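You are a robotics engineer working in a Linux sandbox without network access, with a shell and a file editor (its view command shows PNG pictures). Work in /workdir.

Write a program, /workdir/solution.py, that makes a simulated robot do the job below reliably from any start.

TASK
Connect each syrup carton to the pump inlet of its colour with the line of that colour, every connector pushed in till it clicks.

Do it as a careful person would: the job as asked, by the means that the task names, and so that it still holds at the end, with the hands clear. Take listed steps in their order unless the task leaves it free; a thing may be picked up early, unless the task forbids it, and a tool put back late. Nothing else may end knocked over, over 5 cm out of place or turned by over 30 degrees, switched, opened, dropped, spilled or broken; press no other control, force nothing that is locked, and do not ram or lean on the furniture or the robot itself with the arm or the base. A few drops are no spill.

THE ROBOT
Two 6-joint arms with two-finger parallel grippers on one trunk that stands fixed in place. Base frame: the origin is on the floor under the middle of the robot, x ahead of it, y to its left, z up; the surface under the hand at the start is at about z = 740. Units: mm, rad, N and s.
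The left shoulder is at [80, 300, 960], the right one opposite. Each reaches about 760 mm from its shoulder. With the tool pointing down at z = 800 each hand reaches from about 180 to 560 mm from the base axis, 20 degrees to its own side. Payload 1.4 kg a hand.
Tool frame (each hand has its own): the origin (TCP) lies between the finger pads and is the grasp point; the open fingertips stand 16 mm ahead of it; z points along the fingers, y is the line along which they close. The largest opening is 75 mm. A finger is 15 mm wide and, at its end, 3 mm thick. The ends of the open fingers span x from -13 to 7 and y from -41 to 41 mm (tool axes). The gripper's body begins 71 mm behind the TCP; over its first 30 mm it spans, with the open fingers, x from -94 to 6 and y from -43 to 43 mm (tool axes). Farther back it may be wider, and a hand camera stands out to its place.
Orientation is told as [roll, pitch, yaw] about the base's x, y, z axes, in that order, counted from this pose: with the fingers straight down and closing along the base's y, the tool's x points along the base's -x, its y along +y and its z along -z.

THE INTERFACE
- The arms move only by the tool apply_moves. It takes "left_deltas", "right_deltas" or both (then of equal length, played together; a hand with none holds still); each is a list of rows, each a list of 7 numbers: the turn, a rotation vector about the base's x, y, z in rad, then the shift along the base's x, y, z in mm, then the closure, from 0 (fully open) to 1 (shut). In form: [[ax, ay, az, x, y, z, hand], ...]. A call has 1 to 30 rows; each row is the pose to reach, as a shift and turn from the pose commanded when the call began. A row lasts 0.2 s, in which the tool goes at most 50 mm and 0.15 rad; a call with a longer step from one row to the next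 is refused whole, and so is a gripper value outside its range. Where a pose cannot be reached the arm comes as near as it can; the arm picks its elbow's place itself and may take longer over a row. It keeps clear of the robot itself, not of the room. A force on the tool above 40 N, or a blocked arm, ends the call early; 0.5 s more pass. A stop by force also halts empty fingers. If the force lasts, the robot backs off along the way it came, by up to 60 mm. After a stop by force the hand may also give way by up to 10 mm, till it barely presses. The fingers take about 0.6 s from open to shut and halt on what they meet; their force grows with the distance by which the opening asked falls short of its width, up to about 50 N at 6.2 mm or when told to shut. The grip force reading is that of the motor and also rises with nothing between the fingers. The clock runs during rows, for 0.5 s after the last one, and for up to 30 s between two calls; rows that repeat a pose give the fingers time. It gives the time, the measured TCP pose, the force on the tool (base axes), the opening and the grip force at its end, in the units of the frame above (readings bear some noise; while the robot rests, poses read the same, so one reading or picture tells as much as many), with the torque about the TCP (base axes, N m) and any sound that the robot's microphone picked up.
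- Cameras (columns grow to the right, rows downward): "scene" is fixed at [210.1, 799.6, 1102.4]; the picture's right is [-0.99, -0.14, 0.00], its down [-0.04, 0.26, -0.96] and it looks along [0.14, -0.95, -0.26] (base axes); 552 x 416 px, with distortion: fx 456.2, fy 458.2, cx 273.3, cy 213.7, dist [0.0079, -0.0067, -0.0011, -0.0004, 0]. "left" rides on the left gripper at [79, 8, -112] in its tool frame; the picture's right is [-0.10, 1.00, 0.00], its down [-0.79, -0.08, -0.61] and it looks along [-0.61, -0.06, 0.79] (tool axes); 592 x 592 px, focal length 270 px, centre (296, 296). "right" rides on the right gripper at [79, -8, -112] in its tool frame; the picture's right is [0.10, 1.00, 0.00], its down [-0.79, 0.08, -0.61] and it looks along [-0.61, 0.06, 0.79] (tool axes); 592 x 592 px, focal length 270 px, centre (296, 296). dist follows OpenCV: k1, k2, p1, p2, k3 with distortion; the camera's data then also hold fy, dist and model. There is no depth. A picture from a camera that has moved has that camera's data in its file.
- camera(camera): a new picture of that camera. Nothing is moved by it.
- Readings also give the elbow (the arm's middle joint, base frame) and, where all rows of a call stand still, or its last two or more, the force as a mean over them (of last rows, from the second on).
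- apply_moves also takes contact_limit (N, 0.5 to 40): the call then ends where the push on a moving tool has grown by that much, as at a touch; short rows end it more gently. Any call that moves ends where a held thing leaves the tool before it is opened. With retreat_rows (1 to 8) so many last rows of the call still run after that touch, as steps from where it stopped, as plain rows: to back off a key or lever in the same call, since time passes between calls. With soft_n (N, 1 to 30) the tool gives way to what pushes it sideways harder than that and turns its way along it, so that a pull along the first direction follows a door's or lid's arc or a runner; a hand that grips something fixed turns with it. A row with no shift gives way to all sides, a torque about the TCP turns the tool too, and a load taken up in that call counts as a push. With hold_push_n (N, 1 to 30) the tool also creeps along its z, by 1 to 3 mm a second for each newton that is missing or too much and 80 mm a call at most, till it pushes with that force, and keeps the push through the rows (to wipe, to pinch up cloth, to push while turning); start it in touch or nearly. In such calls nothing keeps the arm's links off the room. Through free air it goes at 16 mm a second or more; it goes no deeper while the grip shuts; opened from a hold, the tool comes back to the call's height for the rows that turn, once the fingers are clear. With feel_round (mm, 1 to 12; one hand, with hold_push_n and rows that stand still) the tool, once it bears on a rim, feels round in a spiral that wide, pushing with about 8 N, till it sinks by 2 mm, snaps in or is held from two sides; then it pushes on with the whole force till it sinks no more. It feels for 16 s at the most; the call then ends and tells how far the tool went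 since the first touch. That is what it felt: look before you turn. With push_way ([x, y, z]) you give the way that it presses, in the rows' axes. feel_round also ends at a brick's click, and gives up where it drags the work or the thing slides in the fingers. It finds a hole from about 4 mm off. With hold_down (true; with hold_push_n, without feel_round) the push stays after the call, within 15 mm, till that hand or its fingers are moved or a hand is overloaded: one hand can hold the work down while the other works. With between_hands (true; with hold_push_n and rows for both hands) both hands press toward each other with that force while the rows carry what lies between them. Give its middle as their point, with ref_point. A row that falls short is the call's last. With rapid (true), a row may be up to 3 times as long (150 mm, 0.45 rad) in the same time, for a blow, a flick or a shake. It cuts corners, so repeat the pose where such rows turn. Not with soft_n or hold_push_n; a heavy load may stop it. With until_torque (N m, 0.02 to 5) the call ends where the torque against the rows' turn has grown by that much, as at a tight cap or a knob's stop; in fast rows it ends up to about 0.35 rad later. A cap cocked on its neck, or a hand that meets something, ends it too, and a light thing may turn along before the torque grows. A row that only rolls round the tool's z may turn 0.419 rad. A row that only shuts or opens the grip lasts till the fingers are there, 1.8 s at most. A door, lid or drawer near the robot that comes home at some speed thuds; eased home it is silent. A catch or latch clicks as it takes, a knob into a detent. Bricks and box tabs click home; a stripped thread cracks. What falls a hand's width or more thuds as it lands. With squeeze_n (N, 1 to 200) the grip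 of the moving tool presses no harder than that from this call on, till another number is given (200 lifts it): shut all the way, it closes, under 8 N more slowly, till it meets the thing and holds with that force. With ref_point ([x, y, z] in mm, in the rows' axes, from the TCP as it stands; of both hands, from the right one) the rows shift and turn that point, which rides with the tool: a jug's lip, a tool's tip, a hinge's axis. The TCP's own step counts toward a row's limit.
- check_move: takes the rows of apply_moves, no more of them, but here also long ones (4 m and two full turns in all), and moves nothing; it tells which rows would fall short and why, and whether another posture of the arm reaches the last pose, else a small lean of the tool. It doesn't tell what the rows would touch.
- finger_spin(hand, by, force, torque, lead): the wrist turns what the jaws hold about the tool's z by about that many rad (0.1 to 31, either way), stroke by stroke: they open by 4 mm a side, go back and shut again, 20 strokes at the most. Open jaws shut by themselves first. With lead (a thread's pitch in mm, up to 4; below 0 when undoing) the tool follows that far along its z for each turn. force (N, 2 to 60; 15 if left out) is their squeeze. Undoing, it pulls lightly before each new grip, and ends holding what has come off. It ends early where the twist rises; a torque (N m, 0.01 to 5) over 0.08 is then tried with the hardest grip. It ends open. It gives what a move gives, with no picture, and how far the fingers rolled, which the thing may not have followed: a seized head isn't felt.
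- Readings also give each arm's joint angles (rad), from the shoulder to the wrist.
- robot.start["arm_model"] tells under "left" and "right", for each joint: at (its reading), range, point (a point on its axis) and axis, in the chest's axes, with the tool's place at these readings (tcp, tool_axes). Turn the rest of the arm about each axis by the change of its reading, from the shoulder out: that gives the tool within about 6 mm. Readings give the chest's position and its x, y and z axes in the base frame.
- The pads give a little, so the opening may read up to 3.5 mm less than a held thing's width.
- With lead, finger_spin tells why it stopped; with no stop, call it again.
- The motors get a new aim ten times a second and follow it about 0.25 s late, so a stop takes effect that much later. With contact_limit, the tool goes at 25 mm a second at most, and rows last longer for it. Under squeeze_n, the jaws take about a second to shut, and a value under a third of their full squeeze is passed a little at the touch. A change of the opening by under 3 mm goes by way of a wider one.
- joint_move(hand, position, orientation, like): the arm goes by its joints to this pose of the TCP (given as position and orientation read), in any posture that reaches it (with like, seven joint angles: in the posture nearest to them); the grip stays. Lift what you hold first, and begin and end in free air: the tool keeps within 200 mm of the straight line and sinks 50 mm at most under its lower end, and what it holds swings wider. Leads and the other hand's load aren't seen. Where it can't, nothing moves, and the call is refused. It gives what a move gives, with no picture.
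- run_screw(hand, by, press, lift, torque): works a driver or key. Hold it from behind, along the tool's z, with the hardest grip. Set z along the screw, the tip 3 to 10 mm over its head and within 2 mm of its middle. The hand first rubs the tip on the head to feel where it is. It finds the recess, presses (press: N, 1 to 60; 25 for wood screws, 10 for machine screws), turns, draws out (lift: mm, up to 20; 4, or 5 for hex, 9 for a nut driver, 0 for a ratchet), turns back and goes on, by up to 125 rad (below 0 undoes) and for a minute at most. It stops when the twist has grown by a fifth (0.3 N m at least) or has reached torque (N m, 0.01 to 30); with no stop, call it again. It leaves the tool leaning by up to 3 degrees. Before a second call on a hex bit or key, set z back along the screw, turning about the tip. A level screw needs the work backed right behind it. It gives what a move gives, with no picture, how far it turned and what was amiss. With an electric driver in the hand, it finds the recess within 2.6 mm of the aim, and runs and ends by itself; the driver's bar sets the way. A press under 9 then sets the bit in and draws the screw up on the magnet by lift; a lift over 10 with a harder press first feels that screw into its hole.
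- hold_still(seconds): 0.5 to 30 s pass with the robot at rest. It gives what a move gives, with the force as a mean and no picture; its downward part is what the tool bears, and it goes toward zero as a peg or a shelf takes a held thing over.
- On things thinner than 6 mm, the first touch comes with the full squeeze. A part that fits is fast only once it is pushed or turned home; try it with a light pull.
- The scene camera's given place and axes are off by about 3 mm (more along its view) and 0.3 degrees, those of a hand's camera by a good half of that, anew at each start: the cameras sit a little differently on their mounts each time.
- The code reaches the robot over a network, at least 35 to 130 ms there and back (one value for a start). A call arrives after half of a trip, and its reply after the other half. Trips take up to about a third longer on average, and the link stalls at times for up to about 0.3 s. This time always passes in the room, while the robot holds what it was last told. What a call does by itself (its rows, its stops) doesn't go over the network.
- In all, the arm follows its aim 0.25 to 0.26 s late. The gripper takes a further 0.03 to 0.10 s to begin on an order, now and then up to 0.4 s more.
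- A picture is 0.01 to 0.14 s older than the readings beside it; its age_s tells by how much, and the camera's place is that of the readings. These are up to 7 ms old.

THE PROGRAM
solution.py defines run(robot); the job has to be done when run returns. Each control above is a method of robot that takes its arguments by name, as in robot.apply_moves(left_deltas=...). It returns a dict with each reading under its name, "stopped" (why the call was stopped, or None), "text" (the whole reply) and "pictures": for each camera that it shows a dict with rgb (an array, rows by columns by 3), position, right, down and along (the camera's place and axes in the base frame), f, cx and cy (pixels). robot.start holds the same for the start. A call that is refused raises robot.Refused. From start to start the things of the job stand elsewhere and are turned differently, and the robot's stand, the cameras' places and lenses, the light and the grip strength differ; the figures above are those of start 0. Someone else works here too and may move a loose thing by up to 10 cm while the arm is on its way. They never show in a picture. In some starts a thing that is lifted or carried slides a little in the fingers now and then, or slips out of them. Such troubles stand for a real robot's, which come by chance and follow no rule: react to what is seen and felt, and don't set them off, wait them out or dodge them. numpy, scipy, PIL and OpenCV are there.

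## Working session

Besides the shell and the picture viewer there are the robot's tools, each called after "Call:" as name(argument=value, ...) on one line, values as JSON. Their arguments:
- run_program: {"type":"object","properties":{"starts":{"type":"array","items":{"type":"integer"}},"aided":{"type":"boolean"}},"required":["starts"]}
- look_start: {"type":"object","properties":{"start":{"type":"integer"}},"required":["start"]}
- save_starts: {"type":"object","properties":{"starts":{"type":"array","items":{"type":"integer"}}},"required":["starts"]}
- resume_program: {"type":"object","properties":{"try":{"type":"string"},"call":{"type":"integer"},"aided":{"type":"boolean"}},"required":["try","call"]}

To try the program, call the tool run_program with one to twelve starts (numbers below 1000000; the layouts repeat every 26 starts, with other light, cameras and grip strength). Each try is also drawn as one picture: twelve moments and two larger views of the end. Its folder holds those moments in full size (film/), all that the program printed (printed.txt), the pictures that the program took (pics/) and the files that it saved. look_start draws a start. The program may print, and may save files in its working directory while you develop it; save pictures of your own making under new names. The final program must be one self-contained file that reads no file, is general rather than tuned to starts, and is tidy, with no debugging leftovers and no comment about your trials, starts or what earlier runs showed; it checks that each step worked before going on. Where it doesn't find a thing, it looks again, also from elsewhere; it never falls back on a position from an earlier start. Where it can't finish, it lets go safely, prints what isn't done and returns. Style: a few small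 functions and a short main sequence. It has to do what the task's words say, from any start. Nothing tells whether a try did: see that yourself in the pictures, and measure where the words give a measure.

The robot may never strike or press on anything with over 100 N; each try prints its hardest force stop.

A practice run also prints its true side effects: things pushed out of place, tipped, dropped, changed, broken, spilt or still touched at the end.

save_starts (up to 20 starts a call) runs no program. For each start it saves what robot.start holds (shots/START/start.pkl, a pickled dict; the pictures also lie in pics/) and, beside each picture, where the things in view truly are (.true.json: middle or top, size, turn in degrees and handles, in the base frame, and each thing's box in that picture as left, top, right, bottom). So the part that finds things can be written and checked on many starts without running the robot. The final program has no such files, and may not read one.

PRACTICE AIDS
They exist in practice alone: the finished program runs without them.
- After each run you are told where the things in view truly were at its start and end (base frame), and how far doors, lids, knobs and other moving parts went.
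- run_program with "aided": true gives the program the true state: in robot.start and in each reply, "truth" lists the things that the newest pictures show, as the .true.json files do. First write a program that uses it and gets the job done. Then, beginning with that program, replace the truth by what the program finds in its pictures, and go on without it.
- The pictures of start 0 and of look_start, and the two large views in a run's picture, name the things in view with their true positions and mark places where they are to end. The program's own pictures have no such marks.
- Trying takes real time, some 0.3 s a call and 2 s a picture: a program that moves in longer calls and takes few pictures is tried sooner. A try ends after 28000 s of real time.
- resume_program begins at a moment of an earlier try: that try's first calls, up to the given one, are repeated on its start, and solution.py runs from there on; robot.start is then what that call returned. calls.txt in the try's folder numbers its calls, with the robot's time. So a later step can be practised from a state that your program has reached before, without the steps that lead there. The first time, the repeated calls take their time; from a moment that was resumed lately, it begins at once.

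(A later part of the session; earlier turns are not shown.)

```bash
cd /workdir && cat dev/p1_see.py
```

```text
"""Connects each syrup carton to the pump inlet of its colour with the line of that colour."""
import re

import cv2
import numpy as np
from scipy.optimize import least_squares
from scipy.spatial.transform import Rotation

# Sizes of the things, in mm.
TABLE = 740.0
PORT_Z = TABLE + 50
DISC = 21.0                     # radius of the coloured disc round a port
HOLE = 5.0                      # radius of its mouth
FLAT = 8.5                      # half width of a connector's octagonal body
HALF = 15.0                     # half length of that body
TIP = 26.0                      # from the body's middle to the end of the metal tip
TAIL = 27.0                     # from the body's middle to the end of the hose ferrule

# Hue range, least saturation, and RGB weights that set the colour off from card and counter.
COLOURS = {
    'red': ((-14, 10), 0.45, (1.0, -1.85, 0.85)),
    'orange': ((12, 29.5), 0.5, (1.0, -1.5, 0.5)),
    'yellow': ((42, 62), 0.5, (-1.1, 2.1, -1.0)),
    'green': ((85, 145), 0.3, (-1.0, 1.0, 0.0)),
}
PORTS = [(colour, owner) for owner in ('pump', 'carton') for colour in COLOURS]
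DOWN = np.diag([-1.0, 1.0, -1.0])
UP = np.array([0.0, 0.0, 1.0])
NEUTRAL = np.eye(3)
ANGLES = np.arange(48) * np.pi / 24
CORNERS = np.array([[x, np.cos(a), np.sin(a)] for x in (-1, 1) for a in (np.arange(8) + 0.5) * np.pi / 4])
BODY = CORNERS * [HALF, FLAT * 1.08, FLAT * 1.08]
FERRULE = CORNERS * [(TAIL - HALF) / 2 + 3, 6.2, 6.2] - [(TAIL + HALF) / 2 + 3, 0, 0]
NOSE = CORNERS * [(TIP - HALF) / 2, 5.0, 5.0] + [(TIP + HALF) / 2, 0, 0]


# ---------------------------------------------------------------- geometry

def turn(vector):
    return Rotation.from_rotvec(vector).as_matrix()


def rotvec(matrix):
    return Rotation.from_matrix(matrix).as_rotvec()


def level(heading):
    return turn(UP * heading)


def wrap(angle):
    return (angle + np.pi) % (2 * np.pi) - np.pi


class Pose:
    """A place p and axes R."""

    def __init__(self, p, R):
        self.p, self.R = np.array(p, float), np.array(R, float)

    def __matmul__(self, other):
        return Pose(self.p + self.R @ other.p, self.R @ other.R)

    def __sub__(self, other):
        return np.r_[self.p - other.p, rotvec(self.R @ other.R.T)]

    def __add__(self, twist):
        return Pose(self.p + twist[:3], turn(twist[3:]) @ self.R)

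    def inverse(self):
        return Pose(-self.R.T @ self.p, self.R.T)

    def shifted(self, shift):
        return Pose(self.p + shift, self.R)

    def points(self, local):
        return np.asarray(local) @ self.R.T + self.p

    @property
    def heading(self):
        """Direction of the x axis over the counter."""
        return np.arctan2(-self.R[0, 1], self.R[1, 1]) if abs(self.R[2, 0]) > 0.95 else np.arctan2(self.R[1, 0], self.R[0, 0])


def camera_pose(picture):
    axes = np.array([picture['right'], picture['down'], picture['along']]).T
    return Pose(picture['position'], Rotation.from_matrix(axes).as_matrix())


# ---------------------------------------------------------------- pictures

def hue_sat_value(rgb):
    hsv = cv2.cvtColor(np.asarray(rgb, np.float32).reshape(1, -1, 3), cv2.COLOR_RGB2HSV).reshape(np.shape(rgb))
    return (hsv[..., 0] + 60) % 360 - 60, hsv[..., 1], hsv[..., 2]


def has_colour(rgb, colour):
    hue, sat, value = hue_sat_value(rgb)
    (low, high), least, _ = COLOURS[colour]
    if colour == 'orange':
        high = np.where(sat > 0.7, 38, high)
    return (hue > low) & (hue < high) & (sat > least) & (value > 0.08)


class View:
    """A hand camera's picture, white-balanced on the counter, and the place it was taken from."""

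    def __init__(self, picture, pose, white=None):
        self.pose, self.f = pose, picture['f']
        self.centre = np.array([picture['cx'], picture['cy']]) - 0.5
        self.image = cv2.GaussianBlur(picture['rgb'].astype(np.float32), (0, 0), 0.6)
        self.white = self.counter_colour() if white is None else white
        self.image = (self.image / self.white).astype(np.float32)

    def counter_colour(self):
        rgb = self.at([370, 0, TABLE] + grid((6, 6, 0), (16, 41, 0)))
        rgb = rgb[(rgb.min(1) > 0.5 * rgb.max(1)) & (rgb.min(1) > 40) & (rgb.max(1) < 248)]
        if len(rgb) < 20:
            return np.full(3, 200.0)
        return np.median(rgb[rgb.sum(1) >= np.median(rgb.sum(1))], 0)

    def project(self, points):
        local = (np.asarray(points) - self.pose.p) @ self.pose.R
        return local[..., :2] / np.maximum(local[..., 2:], 1) * self.f + self.centre

    def rays(self, pixels):
        """Sight lines in the camera's axes, scaled to unit depth."""
        pixels = np.asarray(pixels, float)
        return np.concatenate([(pixels - self.centre) / self.f, np.ones(pixels.shape[:-1] + (1,))], -1)

    def hit(self, pixels, point, normal):
        """Where the pixels' sight lines meet a plane."""
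        rays = self.rays(pixels) @ self.pose.R.T
        return self.pose.p + rays * (((point - self.pose.p) @ normal) / (rays @ normal))[..., None]

    def depth(self, points):
        return (np.asarray(points) - self.pose.p) @ self.pose.R[:, 2]

    def sample(self, pixels):
        pixels = np.asarray(pixels, np.float32)
        rows = pixels.reshape(-1, pixels.shape[-2] if pixels.ndim > 2 else 1, 2)
        return cv2.remap(self.image, rows, None, cv2.INTER_LINEAR).reshape(pixels.shape[:-1] + (3,))

    def at(self, points):
        return self.sample(self.project(points))

    def edges(self, pixels, normals, reach, colour):
        """Where the colour ends along each outward normal: the pixels, which were found, and what lies beyond."""
        steps = np.arange(-reach - 3, reach + 3.01, 0.5)
        rgb = self.sample(pixels[:, None] + normals[:, None] * steps[:, None])
        score, inside = rgb @ np.array(COLOURS[colour][2]), has_colour(rgb, colour)
        drop = score[:, 4:-8] + score[:, 5:-7] - score[:, 7:-5] - score[:, 8:-4]
        ends = inside[:, 1:-11] & ~inside[:, 12:]
        row, best = np.arange(len(pixels)), np.clip(np.argmax(drop * ends, 1), 2, drop.shape[1] - 3)
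        near = np.maximum(np.stack([drop[row, best + k] for k in range(-2, 3)], 1), 0)
        found = ends[row, best] & (near[:, 2] >= 0.95 * near.max(1)) & (near[:, 2] > 0.02)
        weight = np.maximum(near - 0.5 * near[:, 2:3], 0) + 1e-9
        offset = steps[best + 6] + 0.5 * (weight @ np.arange(-2, 3)) / weight.sum(1)
        return pixels + normals * offset[:, None], found, rgb[row, best + 12]


def ring(port, radius):
    return port.points(np.stack([0 * ANGLES, np.cos(ANGLES), np.sin(ANGLES)], 1) * np.reshape(radius, (-1, 1)))


def hole_candidates(view, face):
    """Points on the plane x = face that look like a colourless spot in a coloured ring."""
    y, z = np.meshgrid(np.arange(-560, 560, 1.0), np.arange(PORT_Z - 60, PORT_Z + 60, 1.0))
    points = np.stack([np.full_like(y, face), y, z], -1)
    flat = view.at(points)
    chroma = flat.max(2) - flat.min(2)
    core, soft = cv2.GaussianBlur(chroma, (0, 0), 1.2), cv2.GaussianBlur(chroma, (0, 0), 1.8)
    shifts = np.round(11 * np.stack([np.sin(ANGLES[::4]), np.cos(ANGLES[::4])], 1)).astype(int)
    around = np.sort([np.roll(soft, tuple(shift), (0, 1)) for shift in shifts], 0)[2]
    score = (around - core) / (around + 0.05)
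    return points[(score == cv2.dilate(score, np.ones((15, 15)))) & (score > 0.25) & (around > 0.1)]


def fit_disc(view, port, colour, reach=8):
    """Fits an ellipse to a port's disc; gives the sight lines to its middle and rim, or None if it is partly hidden."""
    def radius(shape, angle):
        return shape[2] + shape[3] * np.cos(2 * angle) + shape[4] * np.sin(2 * angle)

    def misfit(shape):
        offset = rim - shape[:2]
        return np.r_[np.hypot(*offset.T) - radius(shape, np.arctan2(offset[:, 1], offset[:, 0])),
                     0.3 * shape[3:], 0.05 * shape[:2]]

    shape = np.array([0, 0, DISC, 0, 0.0])
    for search, tolerance in ((reach, 0.8), (3, 0.3)):
        middle = Pose(port.points([0, *shape[:2]]), port.R)
        pixels = view.project(ring(middle, radius(shape, ANGLES)))
        normals = view.project(ring(middle, radius(shape, ANGLES) + 1)) - pixels
        scale = np.linalg.norm(normals, axis=1)
        pixels, found, beyond = view.edges(pixels, normals / scale[:, None], max(2, round(search * scale.mean())), colour)
        found &= beyond.max(1) > 0.17
        if found.sum() < 36:
            return None
        rim = port.inverse().points(view.hit(pixels[found], port.p, port.R[:, 0]))[:, 1:]
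        shape = least_squares(misfit, shape, loss='cauchy', f_scale=tolerance).x
    good = np.abs(misfit(shape)[:-4]) * scale.mean() < 0.6
    if good.sum() < 45 or not 14 < shape[2] < 30 or np.hypot(*shape[3:]) > 0.2 * shape[2]:
        return None
    middle = port.points([0, *shape[:2]])
    owner = 'pump' if np.median(hue_sat_value(beyond[found])[1]) < 0.25 else 'carton'
    return {'key': (colour, owner), 'middle': view.rays(view.project(middle)), 'rim': view.rays(pixels[found][good]),
            'place': view.pose.p + (middle - view.pose.p) * DISC / shape[2], 'offset': np.hypot(*shape[:2])}


def find_discs(view, face):
    """The free ports in a picture, at most one for each colour and owner."""
    discs = {}
    for point in hole_candidates(view, face):
        port = Pose(point, NEUTRAL)
        around, hole = view.at(ring(port, 11)), view.at(point)
        for colour in COLOURS:
            if has_colour(around, colour).mean() < 0.65 or hole.max() > 0.9 * np.median(around.max(1)):
                continue
            disc = fit_disc(view, port, colour)
            if disc and disc['offset'] < 2.5 and len(disc['rim']) > len(discs.get(disc['key'], {'rim': []})['rim']):
                discs[disc['key']] = disc
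    return list(discs.values())


def grid(steps, counts):
    """All combinations of up to so many steps to either side."""
    axes = [np.arange(-count, count + 1) * step for step, count in zip(steps, counts)]
    return np.stack(np.meshgrid(*axes), -1).reshape(-1, len(axes))


def find_hole(view, port, colour):
    """The port shifted along its face to where its mouth is seen close by, or None."""
    shifts = grid((0, 0.25, 0.25), (0, 24, 24)) @ port.R.T
    inner, outer = (view.at(ring(port, HOLE + step)[::2] + shifts[:, None]) for step in (-1.0, 1.0))
    contrast = np.ptp(outer, axis=2) - np.ptp(inner, axis=2)
    best = np.argmax(np.sqrt(np.maximum(contrast, 0)).mean(1))
    found = port.shifted(shifts[best])
    around, within = view.at(ring(found, HOLE + 2)), view.at(ring(found, HOLE - 2.5))
    clear = has_colour(around, colour) & (np.ptp(within, axis=1) < 0.4 * np.ptp(around, axis=1))
    return found if clear.mean() > 0.65 else None


def outline(view, connector):
    """Points on the visible outline of a connector's body, in its own axes, and their normals in the picture."""
    pixels = view.project(connector.points(BODY))
    hull = cv2.convexHull(pixels.astype(np.float32), returnPoints=False)[:, 0]
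    points, normals = [], []
    for a, b in zip(hull, np.roll(hull, -1)):
        side = pixels[b] - pixels[a]
        length = np.linalg.norm(side)
        shares = np.arange(0.5, min(12, int(length / 2.5))) / max(1, min(12, int(length / 2.5)))
        points += [BODY[a] + (BODY[b] - BODY[a]) * (0.1 + 0.8 * share) for share in shares]
        normals += [np.array([side[1], -side[0]]) / (length + 1e-9)] * len(shares)
    if not points:
        return np.zeros((0, 3)), np.zeros((0, 2))
    nearer = FERRULE if (view.pose.p - connector.p) @ connector.R[:, 0] < 0 else NOSE
    cover = cv2.convexHull(view.project(connector.points(nearer)).astype(np.float32))
    clear = [cv2.pointPolygonTest(cover, (float(u), float(v)), False) < 0 for u, v in view.project(connector.points(points))]
    return np.array(points)[clear], np.array(normals)[clear]


def fit_connector(views, colour, guess, spread, reaches=(5, 2.5, 1.5), darkest=0.0):
    """Fits a connector's pose to its outline; spread is the guess's doubt along and about its own axes.

    Gives the pose and the share of the outline that agrees with it."""
    def moved(change):
        return guess @ Pose(change[:3], turn(change[3:]))

    def misfit(change):
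        pose = moved(change)
        return np.concatenate([((view.project(pose.points(points)) - pixels) * normals).sum(1) / 0.7
                               for view, points, pixels, normals in seen])

    def cost(change):
        error = misfit(change)
        return np.r_[np.sign(error) * soft * np.sqrt(np.log1p((error / soft) ** 2)), change / spread]

    change = np.zeros(6)
    for reach in reaches:
        pose, seen, total = moved(change), [], 0
        for view in views:
            points, normals = outline(view, pose)
            if len(points):
                search = max(2, round(reach * view.f / max(view.depth(pose.p), 40)))
                pixels, found, beyond = view.edges(view.project(pose.points(points)), normals, search, colour)
                found &= beyond.max(1) > darkest
                seen.append((view, points[found], pixels[found], normals[found]))
                total += len(points)
        if sum(len(part[1]) for part in seen) < 8:
            return pose, 0.0
        soft = max(0.8, 0.6 * reach)
        change = least_squares(cost, change, x_scale=spread).x
    return moved(change), (np.abs(misfit(change)) < 1.5).sum() / total


def octagon(x, radius, faces):
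    """Points along some sides of a connector's cross-section at x, and their outward normals."""
    normals = np.array([[[0, np.sin(k * np.pi / 4), np.cos(k * np.pi / 4)]] * 5 for k in faces])
    along = np.cross(normals, [1, 0, 0]) * np.linspace(-0.33, 0.33, 5)[:, None]
    return [x, 0, 0] + radius * (normals + along), normals


def fit_held(view, guess):
    """Finds the connector between the fingers, seen from behind; gives its pose and how clear its edges are."""
    points, normals = map(np.vstack, zip(octagon(0, FLAT - 0.2, range(8)), octagon(2 * HALF, FLAT - 0.2, range(-1, 2)),
                                         octagon(HALF - TAIL, 4.1, range(-2, 3))))
    probes = np.stack([points - 0.6 * normals, points + 0.6 * normals])
    rear, best = guess @ Pose([-HALF, 0, 0], NEUTRAL), np.zeros(3)
    for steps, counts in (((0.5, 0.5, 0.035), (7, 16, 6)), ((0.15, 0.15, 0.008), (4, 4, 5))):
        changes = best + grid(steps, counts)        # sideways, up, nose down
        shifts = np.pad(changes[:, :2], ((0, 0), (1, 0)))[:, None, None, None]
        places = rear.points(np.einsum('cij,wskj->cwski', turn(changes[:, 2:] * [0, 1, 0]), probes) + shifts)
        light = np.log(view.at(places.reshape(len(changes), -1, 3)) + 0.06).reshape(places.shape)
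        edges = np.tanh(1.6 * np.linalg.norm(np.median(light[:, 0] - light[:, 1], 2), axis=2))
        back, ahead = view.project(places[:, 0, [0, 9], 2])[..., 1].T
        edges[(ahead - back) * view.depth(rear.p) / view.f < 2.2, 8:11] = 0.3     # the rear edge must not count twice
        clarity = edges.mean(1)
        winner = np.argmax(clarity - 0.02 * np.linalg.norm(changes / [3, 2, 0.035], axis=1))
        best = changes[winner]
    return rear @ Pose([0, *best[:2]], turn([0, best[2], 0])) @ Pose([HALF, 0, 0], NEUTRAL), clarity[winner]


def hose_behind(view, connector, colour):
    """How much more a hose shows behind the ferrule than ahead of the tip, from -1 to 1."""
    def share(sign):
        spots = [[[sign * (TAIL + x), y, 0] for y in (-5, -2.5, 0, 2.5, 5)] for x in (3, 6, 9, 12)]
        return has_colour(view.at(connector.points(spots)), colour).any(1).mean()
    return share(-1) - share(1)


def shape_score(view, connector, colour):
    """How well a connector so placed explains the colour's patch."""
    points, normals = outline(view, connector)
    if len(points) < 4:
        return 0.0
    pixels, margin = view.project(connector.points(points)), 2.5 * view.f / view.depth(connector.p)
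    inner, outer = view.sample(pixels - normals * margin), view.sample(pixels + normals * margin)
    ferrule = view.at(connector.points([[-HALF - 7, 0, 3], [-HALF - 9, 0, 3]]))
    return (has_colour(inner, colour).mean() - has_colour(outer, colour).mean()
            - 0.1 * has_colour(ferrule, colour).mean() + 0.15 * hose_behind(view, connector, colour))


def find_connectors(view, colour, face):
    """The connectors of a colour that lie on the counter short of x = face, as (pose, quality)."""
    mask = cv2.morphologyEx(has_colour(view.image, colour).astype(np.uint8), cv2.MORPH_CLOSE, np.ones((3, 3)))
    width = cv2.GaussianBlur(cv2.distanceTransform(np.pad(mask, 1), cv2.DIST_L2, 5)[1:-1, 1:-1], (0, 0), 1.0)
    rows, columns = np.nonzero((width == cv2.dilate(width, np.ones((7, 7)))) & (width > 2.2))
    places = view.hit(np.stack([columns, rows], 1), UP * (TABLE + FLAT), UP)
    depths = view.depth(places)
    radii = width[rows, columns] * depths / view.f
    found = []
    for k in np.argsort(-radii):
        if not (5 < radii[k] < 14 and 50 < depths[k] < 520 and 150 < places[k, 0] < face - 5):
            continue
        if any(np.linalg.norm(places[k] - pose.p) < 16 for pose, _ in found):
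            continue
        guesses = [Pose(places[k], level(a)) @ Pose([along, 0, 0], NEUTRAL) for a in ANGLES[::2] for along in (-5, 0, 5)]
        guess = max(guesses, key=lambda pose: shape_score(view, pose, colour))
        pose, quality = fit_connector([view], colour, guess, np.array([6, 6, 1.0, 0.1, 0.04, 0.3]))
        hose = hose_behind(view, pose, colour)
        if hose + 0.3 * np.cos(pose.heading) < 0:
            pose = Pose(pose.p, pose.R @ level(np.pi))
        if quality > 0.5 and all(np.linalg.norm(pose.p - other.p) > 14 for other, _ in found):
            found.append((pose, quality - 0.3 * (abs(hose) < 0.3)))
    return found


def pieces(view, colour, other, middle, reach):
    """Into how many pieces a line is cut by another that lies over it, on the counter round a point."""
    rgb = view.at([*middle[:2], TABLE + 4] + grid((1, 1, 0), (reach, reach, 0)).reshape(2 * reach + 1, -1, 3))
    own, foreign = (cv2.morphologyEx(has_colour(rgb, name).astype(np.uint8), cv2.MORPH_OPEN, np.ones((2, 2)))
                    for name in (colour, other))
    _, labels, stats, _ = cv2.connectedComponentsWithStats(own)
    met = np.unique(labels[(cv2.dilate(foreign, np.ones((9, 9))) & own) > 0])
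    return int((stats[met, cv2.CC_STAT_AREA] > 40).sum())


# ---------------------------------------------------------------- arm model and map of the ports

JOINTS = [0, 1, 3, 4, 5, 6]
FAULTS = 21


class Chain:
    """An arm's kinematics, from the model that the robot gives."""

    def __init__(self, start, side):
        model, chest = start['arm_model'][side], np.array(start['chest position'])
        self.home = np.array(model['at'])[JOINTS]
        self.limits = np.array(model['range'])[JOINTS]
        self.limits[2, 0] = 0.45    # keeps the elbow bent
        self.pivots = np.array(model['point'])[JOINTS] + chest
        axes = np.array(model['axis'])[JOINTS]
        self.axes = axes / np.linalg.norm(axes, axis=1)[:, None]
        self.tool = Pose(model['tcp'] + chest, Rotation.from_matrix(np.array(model['tool_axes']).T).as_matrix())

    def forward(self, joints):
        """The tool's pose and the Jacobian."""
        link, pivots, axes = Pose(np.zeros(3), NEUTRAL), [], []
        for pivot, axis, R in zip(self.pivots, self.axes, turn(self.axes * (joints - self.home)[:, None])):
            pivots.append(link.points(pivot))
            axes.append(link.R @ axis)
            link = link @ Pose(pivot - R @ pivot, R)
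        tool = link @ self.tool
        return tool, np.vstack([np.cross(axes, tool.p - np.array(pivots)).T, np.transpose(axes)])

    def solve(self, pose, joints):
        for _ in range(40):
            tool, jacobian = self.forward(joints)
            step = np.linalg.lstsq(jacobian, pose - tool, rcond=None)[0]
            joints = joints + step / max(1.0, np.abs(step).max() / 0.3)
            if np.abs(step).max() < 1e-5:
                break
        return joints

    def faults(self, joints):
        """How the tool is displaced by a typical amount of each fault: joint offsets, sag, base and camera mount."""
        tool, jacobian = self.forward(joints)
        zero, unit = np.zeros((3, 3)), np.eye(3)
        return np.hstack([0.035 * jacobian, (jacobian * jacobian[2] / 400 * 0.02)[:, 1:4],
                          7 * np.vstack([unit, zero]), 0.012 * np.vstack([np.cross(unit, tool.p - self.pivots[0]).T, unit]),
                          2 * np.vstack([tool.R, zero]), 0.004 * np.vstack([zero, tool.R])])


class Map:
    """A Kalman filter over both arms' faults and each port's x, y and heading."""

    JITTER = np.array([0.6, 0.6, 0.6, 0.003, 0.003, 0.003])

    def __init__(self):
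        size = 2 * FAULTS + 3 * len(PORTS)
        self.mean, self.cov, self.sightings = np.zeros(size), np.eye(size), dict.fromkeys(PORTS, 0)
        self.plugged, self.jammed = set(), set()    # the ports that hold a connector, and those of them that gave no click
        self.lines = {}                             # the y about which each line's loose ends lie
        for key in PORTS:
            self.loosen(key, 80)
        inlets = [self.slot(key).start for key in PORTS if key[1] == 'pump']
        self.cov[np.ix_(inlets, inlets)] = 80.0 ** 2 + 0.01 * np.eye(len(inlets))

    @staticmethod
    def slot(key):
        if key in PORTS:
            return slice(2 * FAULTS + 3 * PORTS.index(key), 2 * FAULTS + 3 * PORTS.index(key) + 3)
        return slice(0, FAULTS) if key == 'left' else slice(FAULTS, 2 * FAULTS)

    def loosen(self, key, doubt):
        """Allows for a port having moved by about so many mm."""
        slot = self.slot(key)
        self.cov[slot], self.cov[:, slot] = 0, 0
        self.cov[slot, slot] = np.diag([doubt, doubt, 0.1 if key[1] == 'carton' else 1e-4]) ** 2

    def port(self, key, state=None):
        """A port's mouth, with its x axis pointing inward."""
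        x, y, heading = (self.mean if state is None else state)[self.slot(key)]
        return Pose([x, y, PORT_Z], level(heading))

    def face(self):
        """The x of the pump's front."""
        return self.port(PORTS[0]).p[0] if any(self.sightings[key] for key in PORTS[:4]) else 505.0

    def middle(self):
        """The y of the pump's middle."""
        return np.mean([self.port(key).p[1] for key in PORTS[:4]])

    def place(self, key, port):
        """Notes where a carton's port has got to."""
        if key[1] == 'carton':
            self.loosen(key, 3)
            self.mean[self.slot(key)] = *port.p[:2], port.heading

    def misfit(self, disc, camera, port):
        """The errors of a disc's middle and of its rim, in units of their noise."""
        local = camera.inverse() @ port
        middle, rim = disc['middle'], disc['rim']
        reach = local.p @ local.R[:, 0]
        spokes = rim * (reach / (rim @ local.R[:, 0]))[:, None] - middle * reach / (middle @ local.R[:, 0])
        return np.r_[(local.p[:2] / local.p[2] - middle[:2]) / 0.0012,
                     (np.linalg.norm(spokes, axis=1) - DISC) / local.p[2] / 0.003]

    def update(self, side, faults, tool, mount, discs):
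        """Learns from the discs seen with the tool read at that pose; gives the camera's true pose."""
        for disc in discs:
            if not self.sightings[disc['key']]:
                inlet = disc['key'][1] == 'pump'
                if inlet and not any(self.sightings[key] for key in PORTS[:4]):
                    self.mean[[self.slot(key).start for key in PORTS[:4]]] = disc['place'][0]
                self.mean[self.slot(disc['key'])][inlet:2] = disc['place'][inlet:2]
            self.sightings[disc['key']] += 1
        size = len(self.mean)
        to_twist = np.zeros((6, size + 6))
        to_twist[:, self.slot(side)], to_twist[:, size:] = faults, np.diag(self.JITTER)
        prior, weight = np.r_[self.mean, np.zeros(6)], np.eye(size + 6)
        weight[:size, :size] = np.linalg.inv(self.cov)
        state = prior.copy()
        for _ in range(4):
            normal, gradient = weight.copy(), weight @ (state - prior)
            for disc in discs:
                error, slope = self.linearise(disc, tool, mount, to_twist, state)
                normal += slope.T @ slope
                gradient += slope.T @ error
            state -= np.linalg.solve(normal, gradient)
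        self.mean, self.cov = state[:size], np.linalg.inv(normal)[:size, :size]
        return (tool + to_twist @ state) @ mount

    def linearise(self, disc, tool, mount, to_twist, state):
        def error(values):
            return self.misfit(disc, (tool + values[:6]) @ mount, Pose([*values[6:8], PORT_Z], level(values[8])))

        lift = np.vstack([to_twist, np.eye(len(state))[self.slot(disc['key'])]])
        values = lift @ state
        base = error(values)
        return base, np.transpose([(error(values + step) - base) / 1e-4 for step in 1e-4 * np.eye(9)]) @ lift

    def surprise(self, disc, side, faults, tool, mount):
        """By how many standard deviations a disc is off its expected place in the picture."""
        size = len(self.mean)
        to_twist = np.zeros((6, size))
        to_twist[:, self.slot(side)] = faults
        error, slope = self.linearise(disc, tool, mount, to_twist, self.mean)
        error, slope = np.r_[error[:2], error[2:].mean()], np.vstack([slope[:2], slope[2:].mean(0)])
        doubt = slope @ self.cov @ slope.T + np.diag([16.0, 16.0, 0.2])
        return np.sqrt(error @ np.linalg.solve(doubt, error))

    def observe(self, side, faults, tool, mount, discs):
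        """Sorts out false discs, notices moved cartons and ports that have lost their connector, then updates."""
        kept, calibrated = [], np.trace(self.cov[self.slot(side), self.slot(side)]) < 18
        for disc in discs:
            key = disc['key']
            if abs(disc['place'][2] - PORT_Z) > (12 if calibrated else 45):
                continue
            if self.sightings[key] and self.surprise(disc, side, faults, tool, mount) > 4:
                if key[1] == 'pump':
                    continue
                self.sightings[key] = 0
                self.loosen(key, 80)
            self.plugged.discard(key)
            kept.append(disc)
        return self.update(side, faults, tool, mount, kept)
```

```bash
cd /workdir && cat dev/hook.py dev/tail.py dev/build.sh dev/sum.sh dev/t28.py; diff dev/p2_022.py dev/p2_arm.py; ls runs | tail -30
```

```text
# ---- dev hooks
import pickle, time
np.set_printoptions(precision=1,suppress=True,linewidth=220)
LOG=[]; OUT=open('dev.txt','w')
def log(*a): print(f'[{Rec.n}]',*a,file=OUT,flush=True)
class Rec:
    n=0
    def __init__(s,robot):
        s.robot=robot; s.start=robot.start; s.Refused=robot.Refused; s.truth=robot.start.get('truth'); LOG.append((0,'start',{},{k:v for k,v in robot.start.items() if k!='pictures'}))
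    def __getattr__(s,name):
        def call(**kw):
            Rec.n+=1
            r=getattr(s.robot,name)(**kw)
            if r.get('truth'): s.truth=r['truth']
            LOG.append((Rec.n,name,kw,{k:v for k,v in r.items() if k!='pictures'}))
            extra=[l for l in r['text'].split('\n') if not l.startswith(('t:','left_','right_','chest','left joints','right joints','truth','stops so far','stopped in'))]
            if name!='camera' and name!='check_move' and (extra or r['stopped']): log('  >>',name,r['stopped'],extra)
            return r
        return call
def dump(): pickle.dump(LOG,open('log.pkl','wb'))
def dg(t): return np.r_[t[:3],np.degrees(t[3:])]
def state(arm): return f"t={arm.reply['t']:.0f} p={arm.pose.p} F={arm.reading('contact_force')} op={arm.reading('opening')}"
def tru(robot,name): return [(t['centre'],t['yaw']-90,t['tilt']) for t in (robot.truth or []) if t['name']==name]
def _mod():
    import sys,types; m=types.ModuleType(Pose.__module__); m.__dict__.update(globals()); sys.modules[Pose.__module__]=m
def save(name,arms,**more):
    _mod(); rb=arms[0].robot
    for a in arms: a.robot=None; a.reply={k:v for k,v in a.reply.items() if k!='pictures'}
    pickle.dump(dict(n=Rec.n,arms=arms,**more),open(name+'.pkl','wb')); log('saved',name)
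    for a in arms: a.robot=rb
def load(path,robot):
    _mod(); d=pickle.load(open(path,'rb'))
    for a in d['arms']: a.robot=robot
    return d
VIEWS=[]
def seen(arm,view,picture):
    VIEWS.append(dict(n=Rec.n,side=arm.side,rgb=picture['rgb'],f=picture['f'],cx=picture['cx'],cy=picture['cy'],p=view.pose.p,R=view.pose.R,tp=view.tool.p,tR=view.tool.R,white=view.white,truth=arm.robot.truth,opening=float(arm.reading('opening')),face=arm.world.face(),held=None if getattr(arm,'held',None) is None else (arm.held.p,arm.held.R),colour=getattr(arm,'colour',None)))
    cv2.imwrite(f'v{Rec.n:03d}.jpg',picture['rgb'][...,::-1],[1,92]) if False else None
_dump=dump
def dump():
    _dump()
    for v in VIEWS: v['rgb']=cv2.imencode('.png',v['rgb'])[1]
    pickle.dump(VIEWS,open('views.pkl','wb'))
def rewind(run,state,call,robot):
    d=load(f'/workdir/runs/{run}/{state}.pkl',robot); L=pickle.load(open(f'/workdir/runs/{run}/log.pkl','rb'))
    for a in d['arms']:
        s=a.side; a.aim=read_pose(L[0][3],s)
        for n,name,kw,r in L[1:call+1]:
            if name=='apply_moves' and s+'_deltas' in kw:
                a.aim=read_pose(r,s) if r['stopped'] else a.aim+np.roll(np.array(kw[s+'_deltas'][-1][:6]),3); a.closure=kw[s+'_deltas'][-1][6]
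            if name=='apply_moves':
                a.reply=r
                if r['stopped']: a.aim=read_pose(r,s)
    return d['arms']
_run=run
def run(robot):
    try: _run(robot)
    except Exception:
        import traceback; log(traceback.format_exc()); raise
    finally: dump()
#!/bin/bash
# usage: build.sh part...   (always p1,p2 first)
cd /workdir; cat dev/p1_see.py dev/p2_arm.py > solution.py; for f in "$@"; do cat dev/$f.py >> solution.py; done; python3 -m py_compile solution.py && rm -rf __pycache__
#!/bin/bash
# short summary of runs: sum.sh 018
cd /workdir; for d in runs/$1_*; do echo "== $d plugged=$(grep -c PLUGGED $d/dev.txt) laps=$(grep -c ' laps' $d/dev.txt) fetch=$(grep -c '] fetch' $d/dev.txt) last=$(tail -1 $d/dev.txt | cut -c1-6)"; grep -E "MISS|SETBACK|Error|Setback|>>" $d/dev.txt | grep -v "None \['heard: snap'\]" | cut -c1-${2:-150} | head -${3:-8}; done
# command minus measured joints (mrad) per call
import sys,pickle,numpy as np
sys.path.insert(0,'dev'); exec(open('dev/p1_see.py').read()); exec(open('dev/p2_arm.py').read())
np.set_printoptions(precision=1,suppress=True,linewidth=200)
run,side,a,b=sys.argv[1],sys.argv[2],int(sys.argv[3]),int(sys.argv[4])
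L=pickle.load(open(f'runs/{run}/log.pkl','rb')); ch=Chain(L[0][3],side); aim=read_pose(L[0][3],side)
for n,name,kw,r in L[1:b+1]:
    if name=='apply_moves':
        if side+'_deltas' in kw:
            rows=kw[side+'_deltas']; aim=aim+np.roll(np.array(rows[-1][:6]),3)
            if n>=a:
                q=np.array(r[side+'_joint angles'])[JOINTS]; qc=ch.solve(aim,q)
                print(n,len(rows),'q',(q*57.3).round(),'lag',((qc-q)*1000).round(),'cart',(aim-read_pose(r,side))[:3],'F',r[side+'_contact_force'],bool(r['stopped']))
        if r['stopped']: aim=read_pose(r,side)
7a8
> FINGERTIP = np.array([7.0, 0.0, 16.0])
131c132
<     def follow(self, path, learn=True):
---
>     def follow(self, path, learn=True, bias=0.0):
138c139
<             commands.append(joints + self.trail(self.way))
---
>             commands.append(joints + self.trail(self.way) + bias)
143c144
<             self.lag = np.clip(self.lag, np.outer([-3, -0.7], FRICTION), np.outer([0.7, 3], FRICTION))
---
>             self.lag = np.clip(self.lag, np.outer([-4.5, -1.5], FRICTION), np.outer([1.5, 4.5], FRICTION))
162c163
<         for _ in range(4):
---
>         for allowed in np.linspace(1, 2, 7) * tolerance:
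166c167
<             if miss < tolerance:
---
>             if miss < allowed:
169a171,181
>     def bear_down(self, *poses):
>         """Goes down through the poses, leaning as hard as it takes on a hose that is in the way."""
>         bias = self.lean(-UP, FINGERTIP)
>         for pose in poses:
>             for _ in range(4):
>                 self.follow(self.route(pose, step=8), False, bias)
>                 log('   bear', dg(self.pose - pose), self.reading('contact_force'))  #D
>                 if np.linalg.norm(self.pose.p - pose.p) < 3.2:
>                     break
>                 bias = bias + np.clip(0.8 * (self.joints_for(pose) - self.joints), -0.04, 0.04)
> 
172c184,187
<         self.note(self.robot.apply_moves(**{self.side + '_deltas': [[0, 0, 0, 0, 0, 0, self.closure]] * 2}), self.aim)
---
>         for _ in range(3):
>             self.note(self.robot.apply_moves(**{self.side + '_deltas': [[0, 0, 0, 0, 0, 0, self.closure]] * 2}), self.aim)
>             if not self.reply['stopped']:
>                 break
021_start15
021_start19
021_start2
021_start20
021_start7
022_start27
022_start28
022_start32
022_start33
022_start34
022_start35
022_start36
022_start38
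022_start41
022_start45
022_start46
022_start51
023_start33
024_start53
024_start54
024_start58
024_start59
024_start60
024_start61
024_start62
024_start64
024_start67
024_start71
024_start72
024_start77
```

```bash
cd /workdir; grep -n -A14 "def pick" dev/p3_022.py | head -60; grep -n "touch_down" -A12 dev/p3_022.py | head -50
```

```text
200:def pick(arm, connector, colour, tilt):
201-    """Takes a connector up from the counter."""
202-    arm.closure, aside = 1 - GAP / 75, detour(arm.world, connector)
203-    travel(arm, grasp_pose(connector, 60, tilt).shifted(aside))
204-    closer, quality = fit_connector([arm.look()], colour, connector, np.array([6, 6, 1.0, 0.1, 0.04, 0.15]))
205-    log('  prefit', closer.p - connector.p, round(np.degrees(closer.heading - connector.heading)), round(quality, 2))  #D
206-    if quality < 0.25:
207-        raise Setback(f'the {colour} connector is not where it was seen')
208-    if quality > 0.6:
209-        connector = closer
210-    low = grasp_pose(connector, 25, tilt)
211-    if aside.any():
212-        arm.go(low.shifted(aside), low, step=12)
213-        log('  slid in', aside, dg(arm.pose - low))  #D
214-    arm.settle(low, -UP, 2.5)
172:def touch_down(arm, pose):
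173-    path = arm.route(pose, step=8)
174-    arm.follow(path, learn=False)
175-    arm.send([path[-1] + arm.trail(arm.way) + arm.lean(-UP, np.array([7, 0, 16]))] * 2)
176-
177-
178-def carry(arm, *poses):
179-    """Moves a held connector stage by stage; goes back a stage and gives up if its line is caught."""
180-    for pose in poses:
181-        for stage in between(arm.pose, pose, 110, 1.0):
182-            before = arm.pose
183-            if np.linalg.norm((stage - before)[:3]) > 10:
184-                arm.go(stage, step=25)
--
215:    touch_down(arm, grasp_pose(connector, -1, tilt))
216-    arm.grip(0)
217-    tool = arm.pose
218-    log('  shut', dg(tool - grasp_pose(connector, 0, tilt)), state(arm))  #D
219-    if not 13.5 < arm.reading('opening') < 19:
220-        arm.grip(GAP)
221-        arm.go(low, low.shifted(aside), low.shifted(aside + UP * 40), step=20)
222-        raise Setback(f'the {colour} connector was not gripped')
223-    skew = np.arctan2(-tool.R[0, 1], tool.R[1, 1]) - connector.heading
224-    axes = level(connector.heading + wrap(2 * skew) / 2)
225-    place = tool.p + axes[:, 0] * ((connector.p - tool.p) @ axes[:, 0])
226-    arm.held, arm.colour = tool.inverse() @ Pose([*place[:2], TABLE + FLAT], axes), colour
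227-    arm.entry = place[1] + aside[1]
--
245:    touch_down(arm, tool)
246-    arm.world.lines[arm.colour] = y
247-    let_go(arm)
248-
249-
250-def grasps(arms, connector, y):
251-    """The free arms and tilts of the hand with which a connector can be taken, best first for going on to y."""
252-    free = sorted((arm for arm in arms if not arm.held), key=lambda arm: -arm.sign * y)
253-    choices = [(arm, tilt) for tilt in (TILT, 0.5, 0.25, 0.0, -0.3) for arm in free
254-               if can_stand(arm, grasp_pose(connector, 0, tilt))]
255-    if not choices:
256-        raise DeadEnd('a connector is out of reach')
257-    return choices
```

```bash
cd /workdir && grep -n -E "SETBACK|PLUGGED|fetch|>>" runs/024_start64/dev.txt | grep -v "heard: snap" | cut -c1-170 | head -60
```

```text
7:[26] fetch ('yellow', 'carton') right 0.84 True [-101.6 -258.   748.1] -6
11:[31]   >> apply_moves stopped in row 5 (right hand): the force on the tool passed its limit at 40 N (the readings are from after the stop); the commanded pose is now t
16:[35]   >> apply_moves stopped in row 1 (right hand): the force on the tool passed its limit at 40 N (the readings are from after the stop); the commanded pose is now t
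28:[48]   >> apply_moves stopped in row 8 (right hand): the arm was blocked; the commanded pose is now the measured one []
44:[63] PLUGGED ('yellow', 'carton') True 93.3 [([519.0, -315.0, 790.0], -1.0, 90), ([468.0, -207.0, 749.0], 18.0, 90)]
47:[66] fetch ('red', 'carton') left 0.84 True [-133.5  248.8  747.3] 32
54:[74]   >> apply_moves stopped in row 1 (left hand): the force on the tool passed its limit at 40 N (the readings are from after the stop); the commanded pose is now th
71:[91] SETBACK the red line holds the hand back
74:[97] fetch ('red', 'carton') left 0.84 True [-66.7 299.1 748.2] 0
82:[106]   >> apply_moves stopped in row 2 (left hand): the force on the tool passed its limit at 49 N (the readings are from after the stop); the commanded pose is now t
96:[121]   >> apply_moves stopped in row 9 (left hand): the arm was blocked; the commanded pose is now the measured one []
101:[125] PLUGGED ('red', 'carton') True 182.8 [([519.0, 275.0, 790.0], -1.0, 89), ([474.0, 183.0, 750.0], -12.0, 84)]
110:[141] fetch ('orange', 'carton') right 0.84 True [-122.2   83.9  748.3] -38
125:[160]   >> apply_moves stopped in row 1 (left hand): the force on the tool passed its limit at 42 N (the readings are from after the stop); the commanded pose is now 
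129:[170] fetch ('green', 'carton') left 0.84 True [-72.4  -3.2 748. ] -12
138:[180]   >> apply_moves stopped in row 1 (left hand): the force on the tool passed its limit at 40 N (the readings are from after the stop); the commanded pose is now 
155:[198] SETBACK the green line holds the hand back
158:[206] fetch ('green', 'carton') left 0.84 True [-71.1 179.9 748.1] 1
189:[241]   >> apply_moves stopped in row 10 (left hand): the arm was blocked; the commanded pose is now the measured one []
194:[245] PLUGGED ('green', 'carton') True 370.1 [([519.0, 155.0, 789.0], 1.0, 92), ([451.0, 25.0, 748.0], -30.0, 90)]
196:[247] fetch ('green', 'pump') left 0.84 True [-82.6  45.9 748.2] -30
220:[273] SETBACK the green line holds the hand back
223:[281] fetch ('green', 'pump') left 0.84 True [-57.3  49.  748.1] -24
231:[290]   >> apply_moves stopped in row 1 (left hand): the force on the tool passed its limit at 40 N (the readings are from after the stop); the commanded pose is now 
246:[306] SETBACK the green line holds the hand back
248:[312] fetch ('green', 'pump') left 0.84 True [-65.2  40.9 748. ] -30
256:[321]   >> apply_moves stopped in row 1 (left hand): the force on the tool passed its limit at 40 N (the readings are from after the stop); the commanded pose is now 
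269:[335] SETBACK the green line holds the hand back
271:[341] fetch ('green', 'pump') left 0.84 True [-67.6  31.9 747.8] -32
293:[366] PLUGGED ('green', 'pump') True 542.6 [([519.0, 155.0, 789.0], 0.0, 92), ([517.0, 64.0, 790.0], 0.0, 91)]
305:[386]   >> apply_moves stopped in row 1 (right hand): the force on the tool passed its limit at 41 N (the readings are from after the stop); the commanded pose is now
310:[399] fetch ('orange', 'carton') right 0.84 True [-91.  -88.9 748.6] 1
320:[411]   >> apply_moves stopped in row 1 (right hand): the force on the tool passed its limit at 40 N (the readings are from after the stop); the commanded pose is now
334:[426] SETBACK the orange line holds the hand back
336:[432] fetch ('orange', 'carton') right 0.84 True [ -56.2 -184.   748.4] 0
344:[441]   >> apply_moves stopped in row 1 (right hand): the force on the tool passed its limit at 40 N (the readings are from after the stop); the commanded pose is now
372:[471] PLUGGED ('orange', 'carton') True 703.5 [([519.0, -203.0, 790.0], -1.0, 89), ([438.0, -58.0, 748.0], 38.0, 90)]
374:[473] fetch ('orange', 'pump') right 0.84 True [-94.2 -38.8 748.4] 38
382:[482]   >> apply_moves stopped in row 1 (right hand): the force on the tool passed its limit at 40 N (the readings are from after the stop); the commanded pose is now
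396:[497] SETBACK the orange line holds the hand back
398:[503] fetch ('orange', 'pump') right 0.84 True [-65.5 -31.9 748.4] 35
419:[527] PLUGGED ('orange', 'pump') True 788.8 [([519.0, -203.0, 790.0], -1.0, 90), ([518.0, -104.0, 790.0], 0.0, 91)]
422:[530] fetch ('red', 'pump') left 0.84 True [-45.9 200.1 748.2] -16
449:[560] PLUGGED ('red', 'pump') True 840.4 [([519.0, 274.0, 790.0], 4.0, 90), ([518.0, 9.0, 790.0], -2.0, 90)]
451:[563] fetch ('yellow', 'pump') right 0.84 True [ -39.3 -205.6  748.3] 13
478:[593] PLUGGED ('yellow', 'pump') True 890.8 [([519.0, -314.0, 790.0], -2.0, 90), ([518.0, -49.0, 790.0], 1.0, 90)]
```

```bash
cd /workdir && sed -n 47,72p runs/024_start64/dev.txt | cut -c1-150; python3 dev/t28.py 024_start64 left 66 92
```

```text
[66] fetch ('red', 'carton') left 0.84 True [-133.5  248.8  747.3] 32
[68]   prefit [ 2.4  1.4 -0.5] 1 0.51
[69]    settle [ 2.1  0.2  2.  -0.5 -0.5  0.3]
[70]    bear [-6.2  3.1  1.1  1.   0.7  0.2] [-3.3  0.5 10.8]
[71]    bear [-5.   4.4  0.8  1.5  0.9 -0.3] [-15.8   3.7  17. ]
[72]    bear [-5.5  3.5  0.1  1.4  1.  -0.4] [-17.9   4.9  23.6]
[73]    bear [-4.2  3.5  0.7  1.2  0.8 -0.3] [-20.8   4.5  25.6]
[74]   >> apply_moves stopped in row 1 (left hand): the force on the tool passed its limit at 40 N (the readings are from after the stop); the command
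[75]   shut [ 13.1 -12.5   0.5  -2.3  -1.8  -0.9] t=109 p=[393.  216.  757.6] F=[ 3.5 -1.  -2. ] op=15.4
[77]    carry [-3.3  4.7  2.2] [409.1 299.4 841. ]
[78]    carry [-1.6  3.8  2.5] [443.6 366.9 840. ]
[78] dragged [([469.0, 363.0, 833.0], 2.0, 91), ([472.0, 164.0, 751.0], -39.0, 83)]
[79]    carry [-2.2  7.4 -1. ] [452.5 328.5 840. ]
[80]   held [ 0.   0.4  2.5 -0.  -0.5 -0. ] 0.7 ['grec', 'redc']
[82]    settle [-3.3 -2.8 -1.2  0.7  0.2 -0.9]
[83]    settle [-0.5 -1.8  0.9  0.3  0.  -0.3]
[84]   hole [-0.  -0.5  0. ] [527.1 282.  790. ] -1.1
[85]    settle [-9.1 -2.8 -5.4 -0.2  1.9 -0.5]
[86]    settle [-9.4 -0.5 -6.9 -0.1  1.9 -0.2]
[87]    settle [-8.6 -0.1 -7.2 -0.1  2.2 -0.2]
[88]    settle [-8.6 -0.  -5.8 -0.1  2.1 -0.3]
[89]    settle [-8.3  0.3 -6.2 -0.1  2.3 -0. ]
[90]    settle [-7.9 -0.8 -6.2  0.3  2.1  0. ]
[91]    settle [-8.5  0.2 -8.3 -0.1  2.4 -0.1]
[91] SETBACK the red line holds the hand back
[97]   found red [([462.0, 285.0], 0, 0.97), ([461.0, 194.0], -4, 0.8)]
67 8 q [ 25.  10. 148. -15. 121.  36.] lag [  1.   6.   8. -23.  11.  11.] cart [ 0.7  0.7 -0.8] F [1.8, 0.6, 2.2] False
69 5 q [ 25.  19. 149. -26. 121.  36.] lag [  7.  14.  10. -18.  17.  11.] cart [-2.9  1.6 -3.8] F [0.2, 1.4, 3.4] False
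70 5 q [ 25.  25. 150. -32. 122.  36.] lag [ -2.  33.  -0. -34.  -5.  -8.] cart [ 0.3 -0.3 -6.4] F [-3.3, 0.5, 10.8] False
71 2 q [ 25.  25. 150. -32. 121.  35.] lag [ -7.  44. -41. -51. -39.  -4.] cart [ 17.1 -11.6  -2. ] F [-15.8, 3.7, 17.0] False
72 2 q [ 25.  26. 150. -32. 121.  35.] lag [-10.  53. -48. -69. -45.  39.] cart [ 21.3 -15.9  -2.1] F [-17.9, 4.9, 23.6] False
73 2 q [ 25.  26. 150. -32. 121.  35.] lag [-10.  63. -53. -85. -52.  50.] cart [ 25.6 -18.3  -1.7] F [-20.8, 4.5, 25.6] False
74 2 q [ 25.  28. 147. -35. 119.  36.] lag [-14.  28. -16. -29. -19.  29.] cart [ 7.3 -2.5 -3.1] F [2.8, -1.8, -2.2] True
75 2 q [ 25.  28. 147. -35. 119.  36.] lag [-1. -0. -1.  2.  0.  0.] cart [0.1 0.  0. ] F [3.5, -1.0, -2.0] False
76 9 q [ 25.   3. 146.  -6. 121.  35.] lag [ -2.   1. -31.  -3.   2.  -8.] cart [11.4 -4.2  9.5] F [0.2, 0.6, -5.3] False
77 5 q [  5.   4. 148. -18. 101.  11.] lag [  6.  30. -35. -36. -20.  -6.] cart [16.6 -6.6  5.4] F [-5.8, -0.3, 1.2] False
78 4 q [-12.  12. 139. -17.  81.  -7.] lag [  9.  33. -26.   0. -24.  -3.] cart [ 7.2 -6.5 -3. ] F [-5.7, -3.1, -0.1] False
79 3 q [ -7.  13. 139. -20.  83.  -3.] lag [ 14.  31. -18. -39.  -1.  39.] cart [11.1 -6.1  0.5] F [-3.8, 1.1, 2.4] False
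81 7 q [  3.  26. 141. -35.  89.   4.] lag [ 10.  25. -12. -31.  -4.  27.] cart [ 5.6 -6.4 -1.9] F [1.1, 0.8, 4.4] False
82 5 q [  3.  27. 139. -34.  89.   4.] lag [ -3.  29. -37.  12. -25.   6.] cart [ 7.5 -3.8 -2.7] F [-6.7, -1.5, 2.9] False
83 5 q [  3.  27. 138. -34.  89.   5.] lag [ -6.  33. -34.   7. -29.   4.] cart [ 6.8 -2.9 -4.5] F [-5.9, -1.6, 2.1] False
85 5 q [  2.  27. 133. -26.  88.   4.] lag [ -8.  35. -46. -16. -21.   2.] cart [15.5 -1.   1.3] F [-8.4, -1.4, 2.2] False
86 5 q [  2.  27. 133. -27.  88.   4.] lag [ -7.  33. -55. -20. -19.   1.] cart [19.5 -1.5  4.5] F [-10.3, -1.0, 3.0] False
87 5 q [  2.  27. 133. -26.  88.   4.] lag [ -5.  30. -54. -41. -14.   2.] cart [24.3 -1.3  9.9] F [-10.5, -1.0, 3.1] False
88 5 q [  2.  27. 133. -26.  88.   4.] lag [ -4.  33. -59. -50. -10.   4.] cart [27.5 -1.1 11.3] F [-11.8, -1.6, 3.3] False
89 5 q [  2.  27. 133. -26.  88.   4.] lag [ -3.  32. -59. -64.  -8.   2.] cart [30.6 -1.  13.9] F [-12.6, -1.0, 4.6] False
90 5 q [  2.  27. 133. -26.  89.   4.] lag [ -9.  31. -61. -62. -17.   2.] cart [31.3 -0.4 15.4] F [-13.4, -1.1, 4.6] False
91 5 q [  2.  27. 133. -26.  88.   4.] lag [ -5.  24. -63. -60.  -9.   1.] cart [32.1 -0.8 17.3] F [-13.3, -0.4, 3.7] False
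92 6 q [  3.  26. 147. -40.  90.   5.] lag [ 15.  15.  -4. -37.   1.  34.] cart [ 5.7 -7.5  1. ] F [1.5, 1.6, 2.3] False
```

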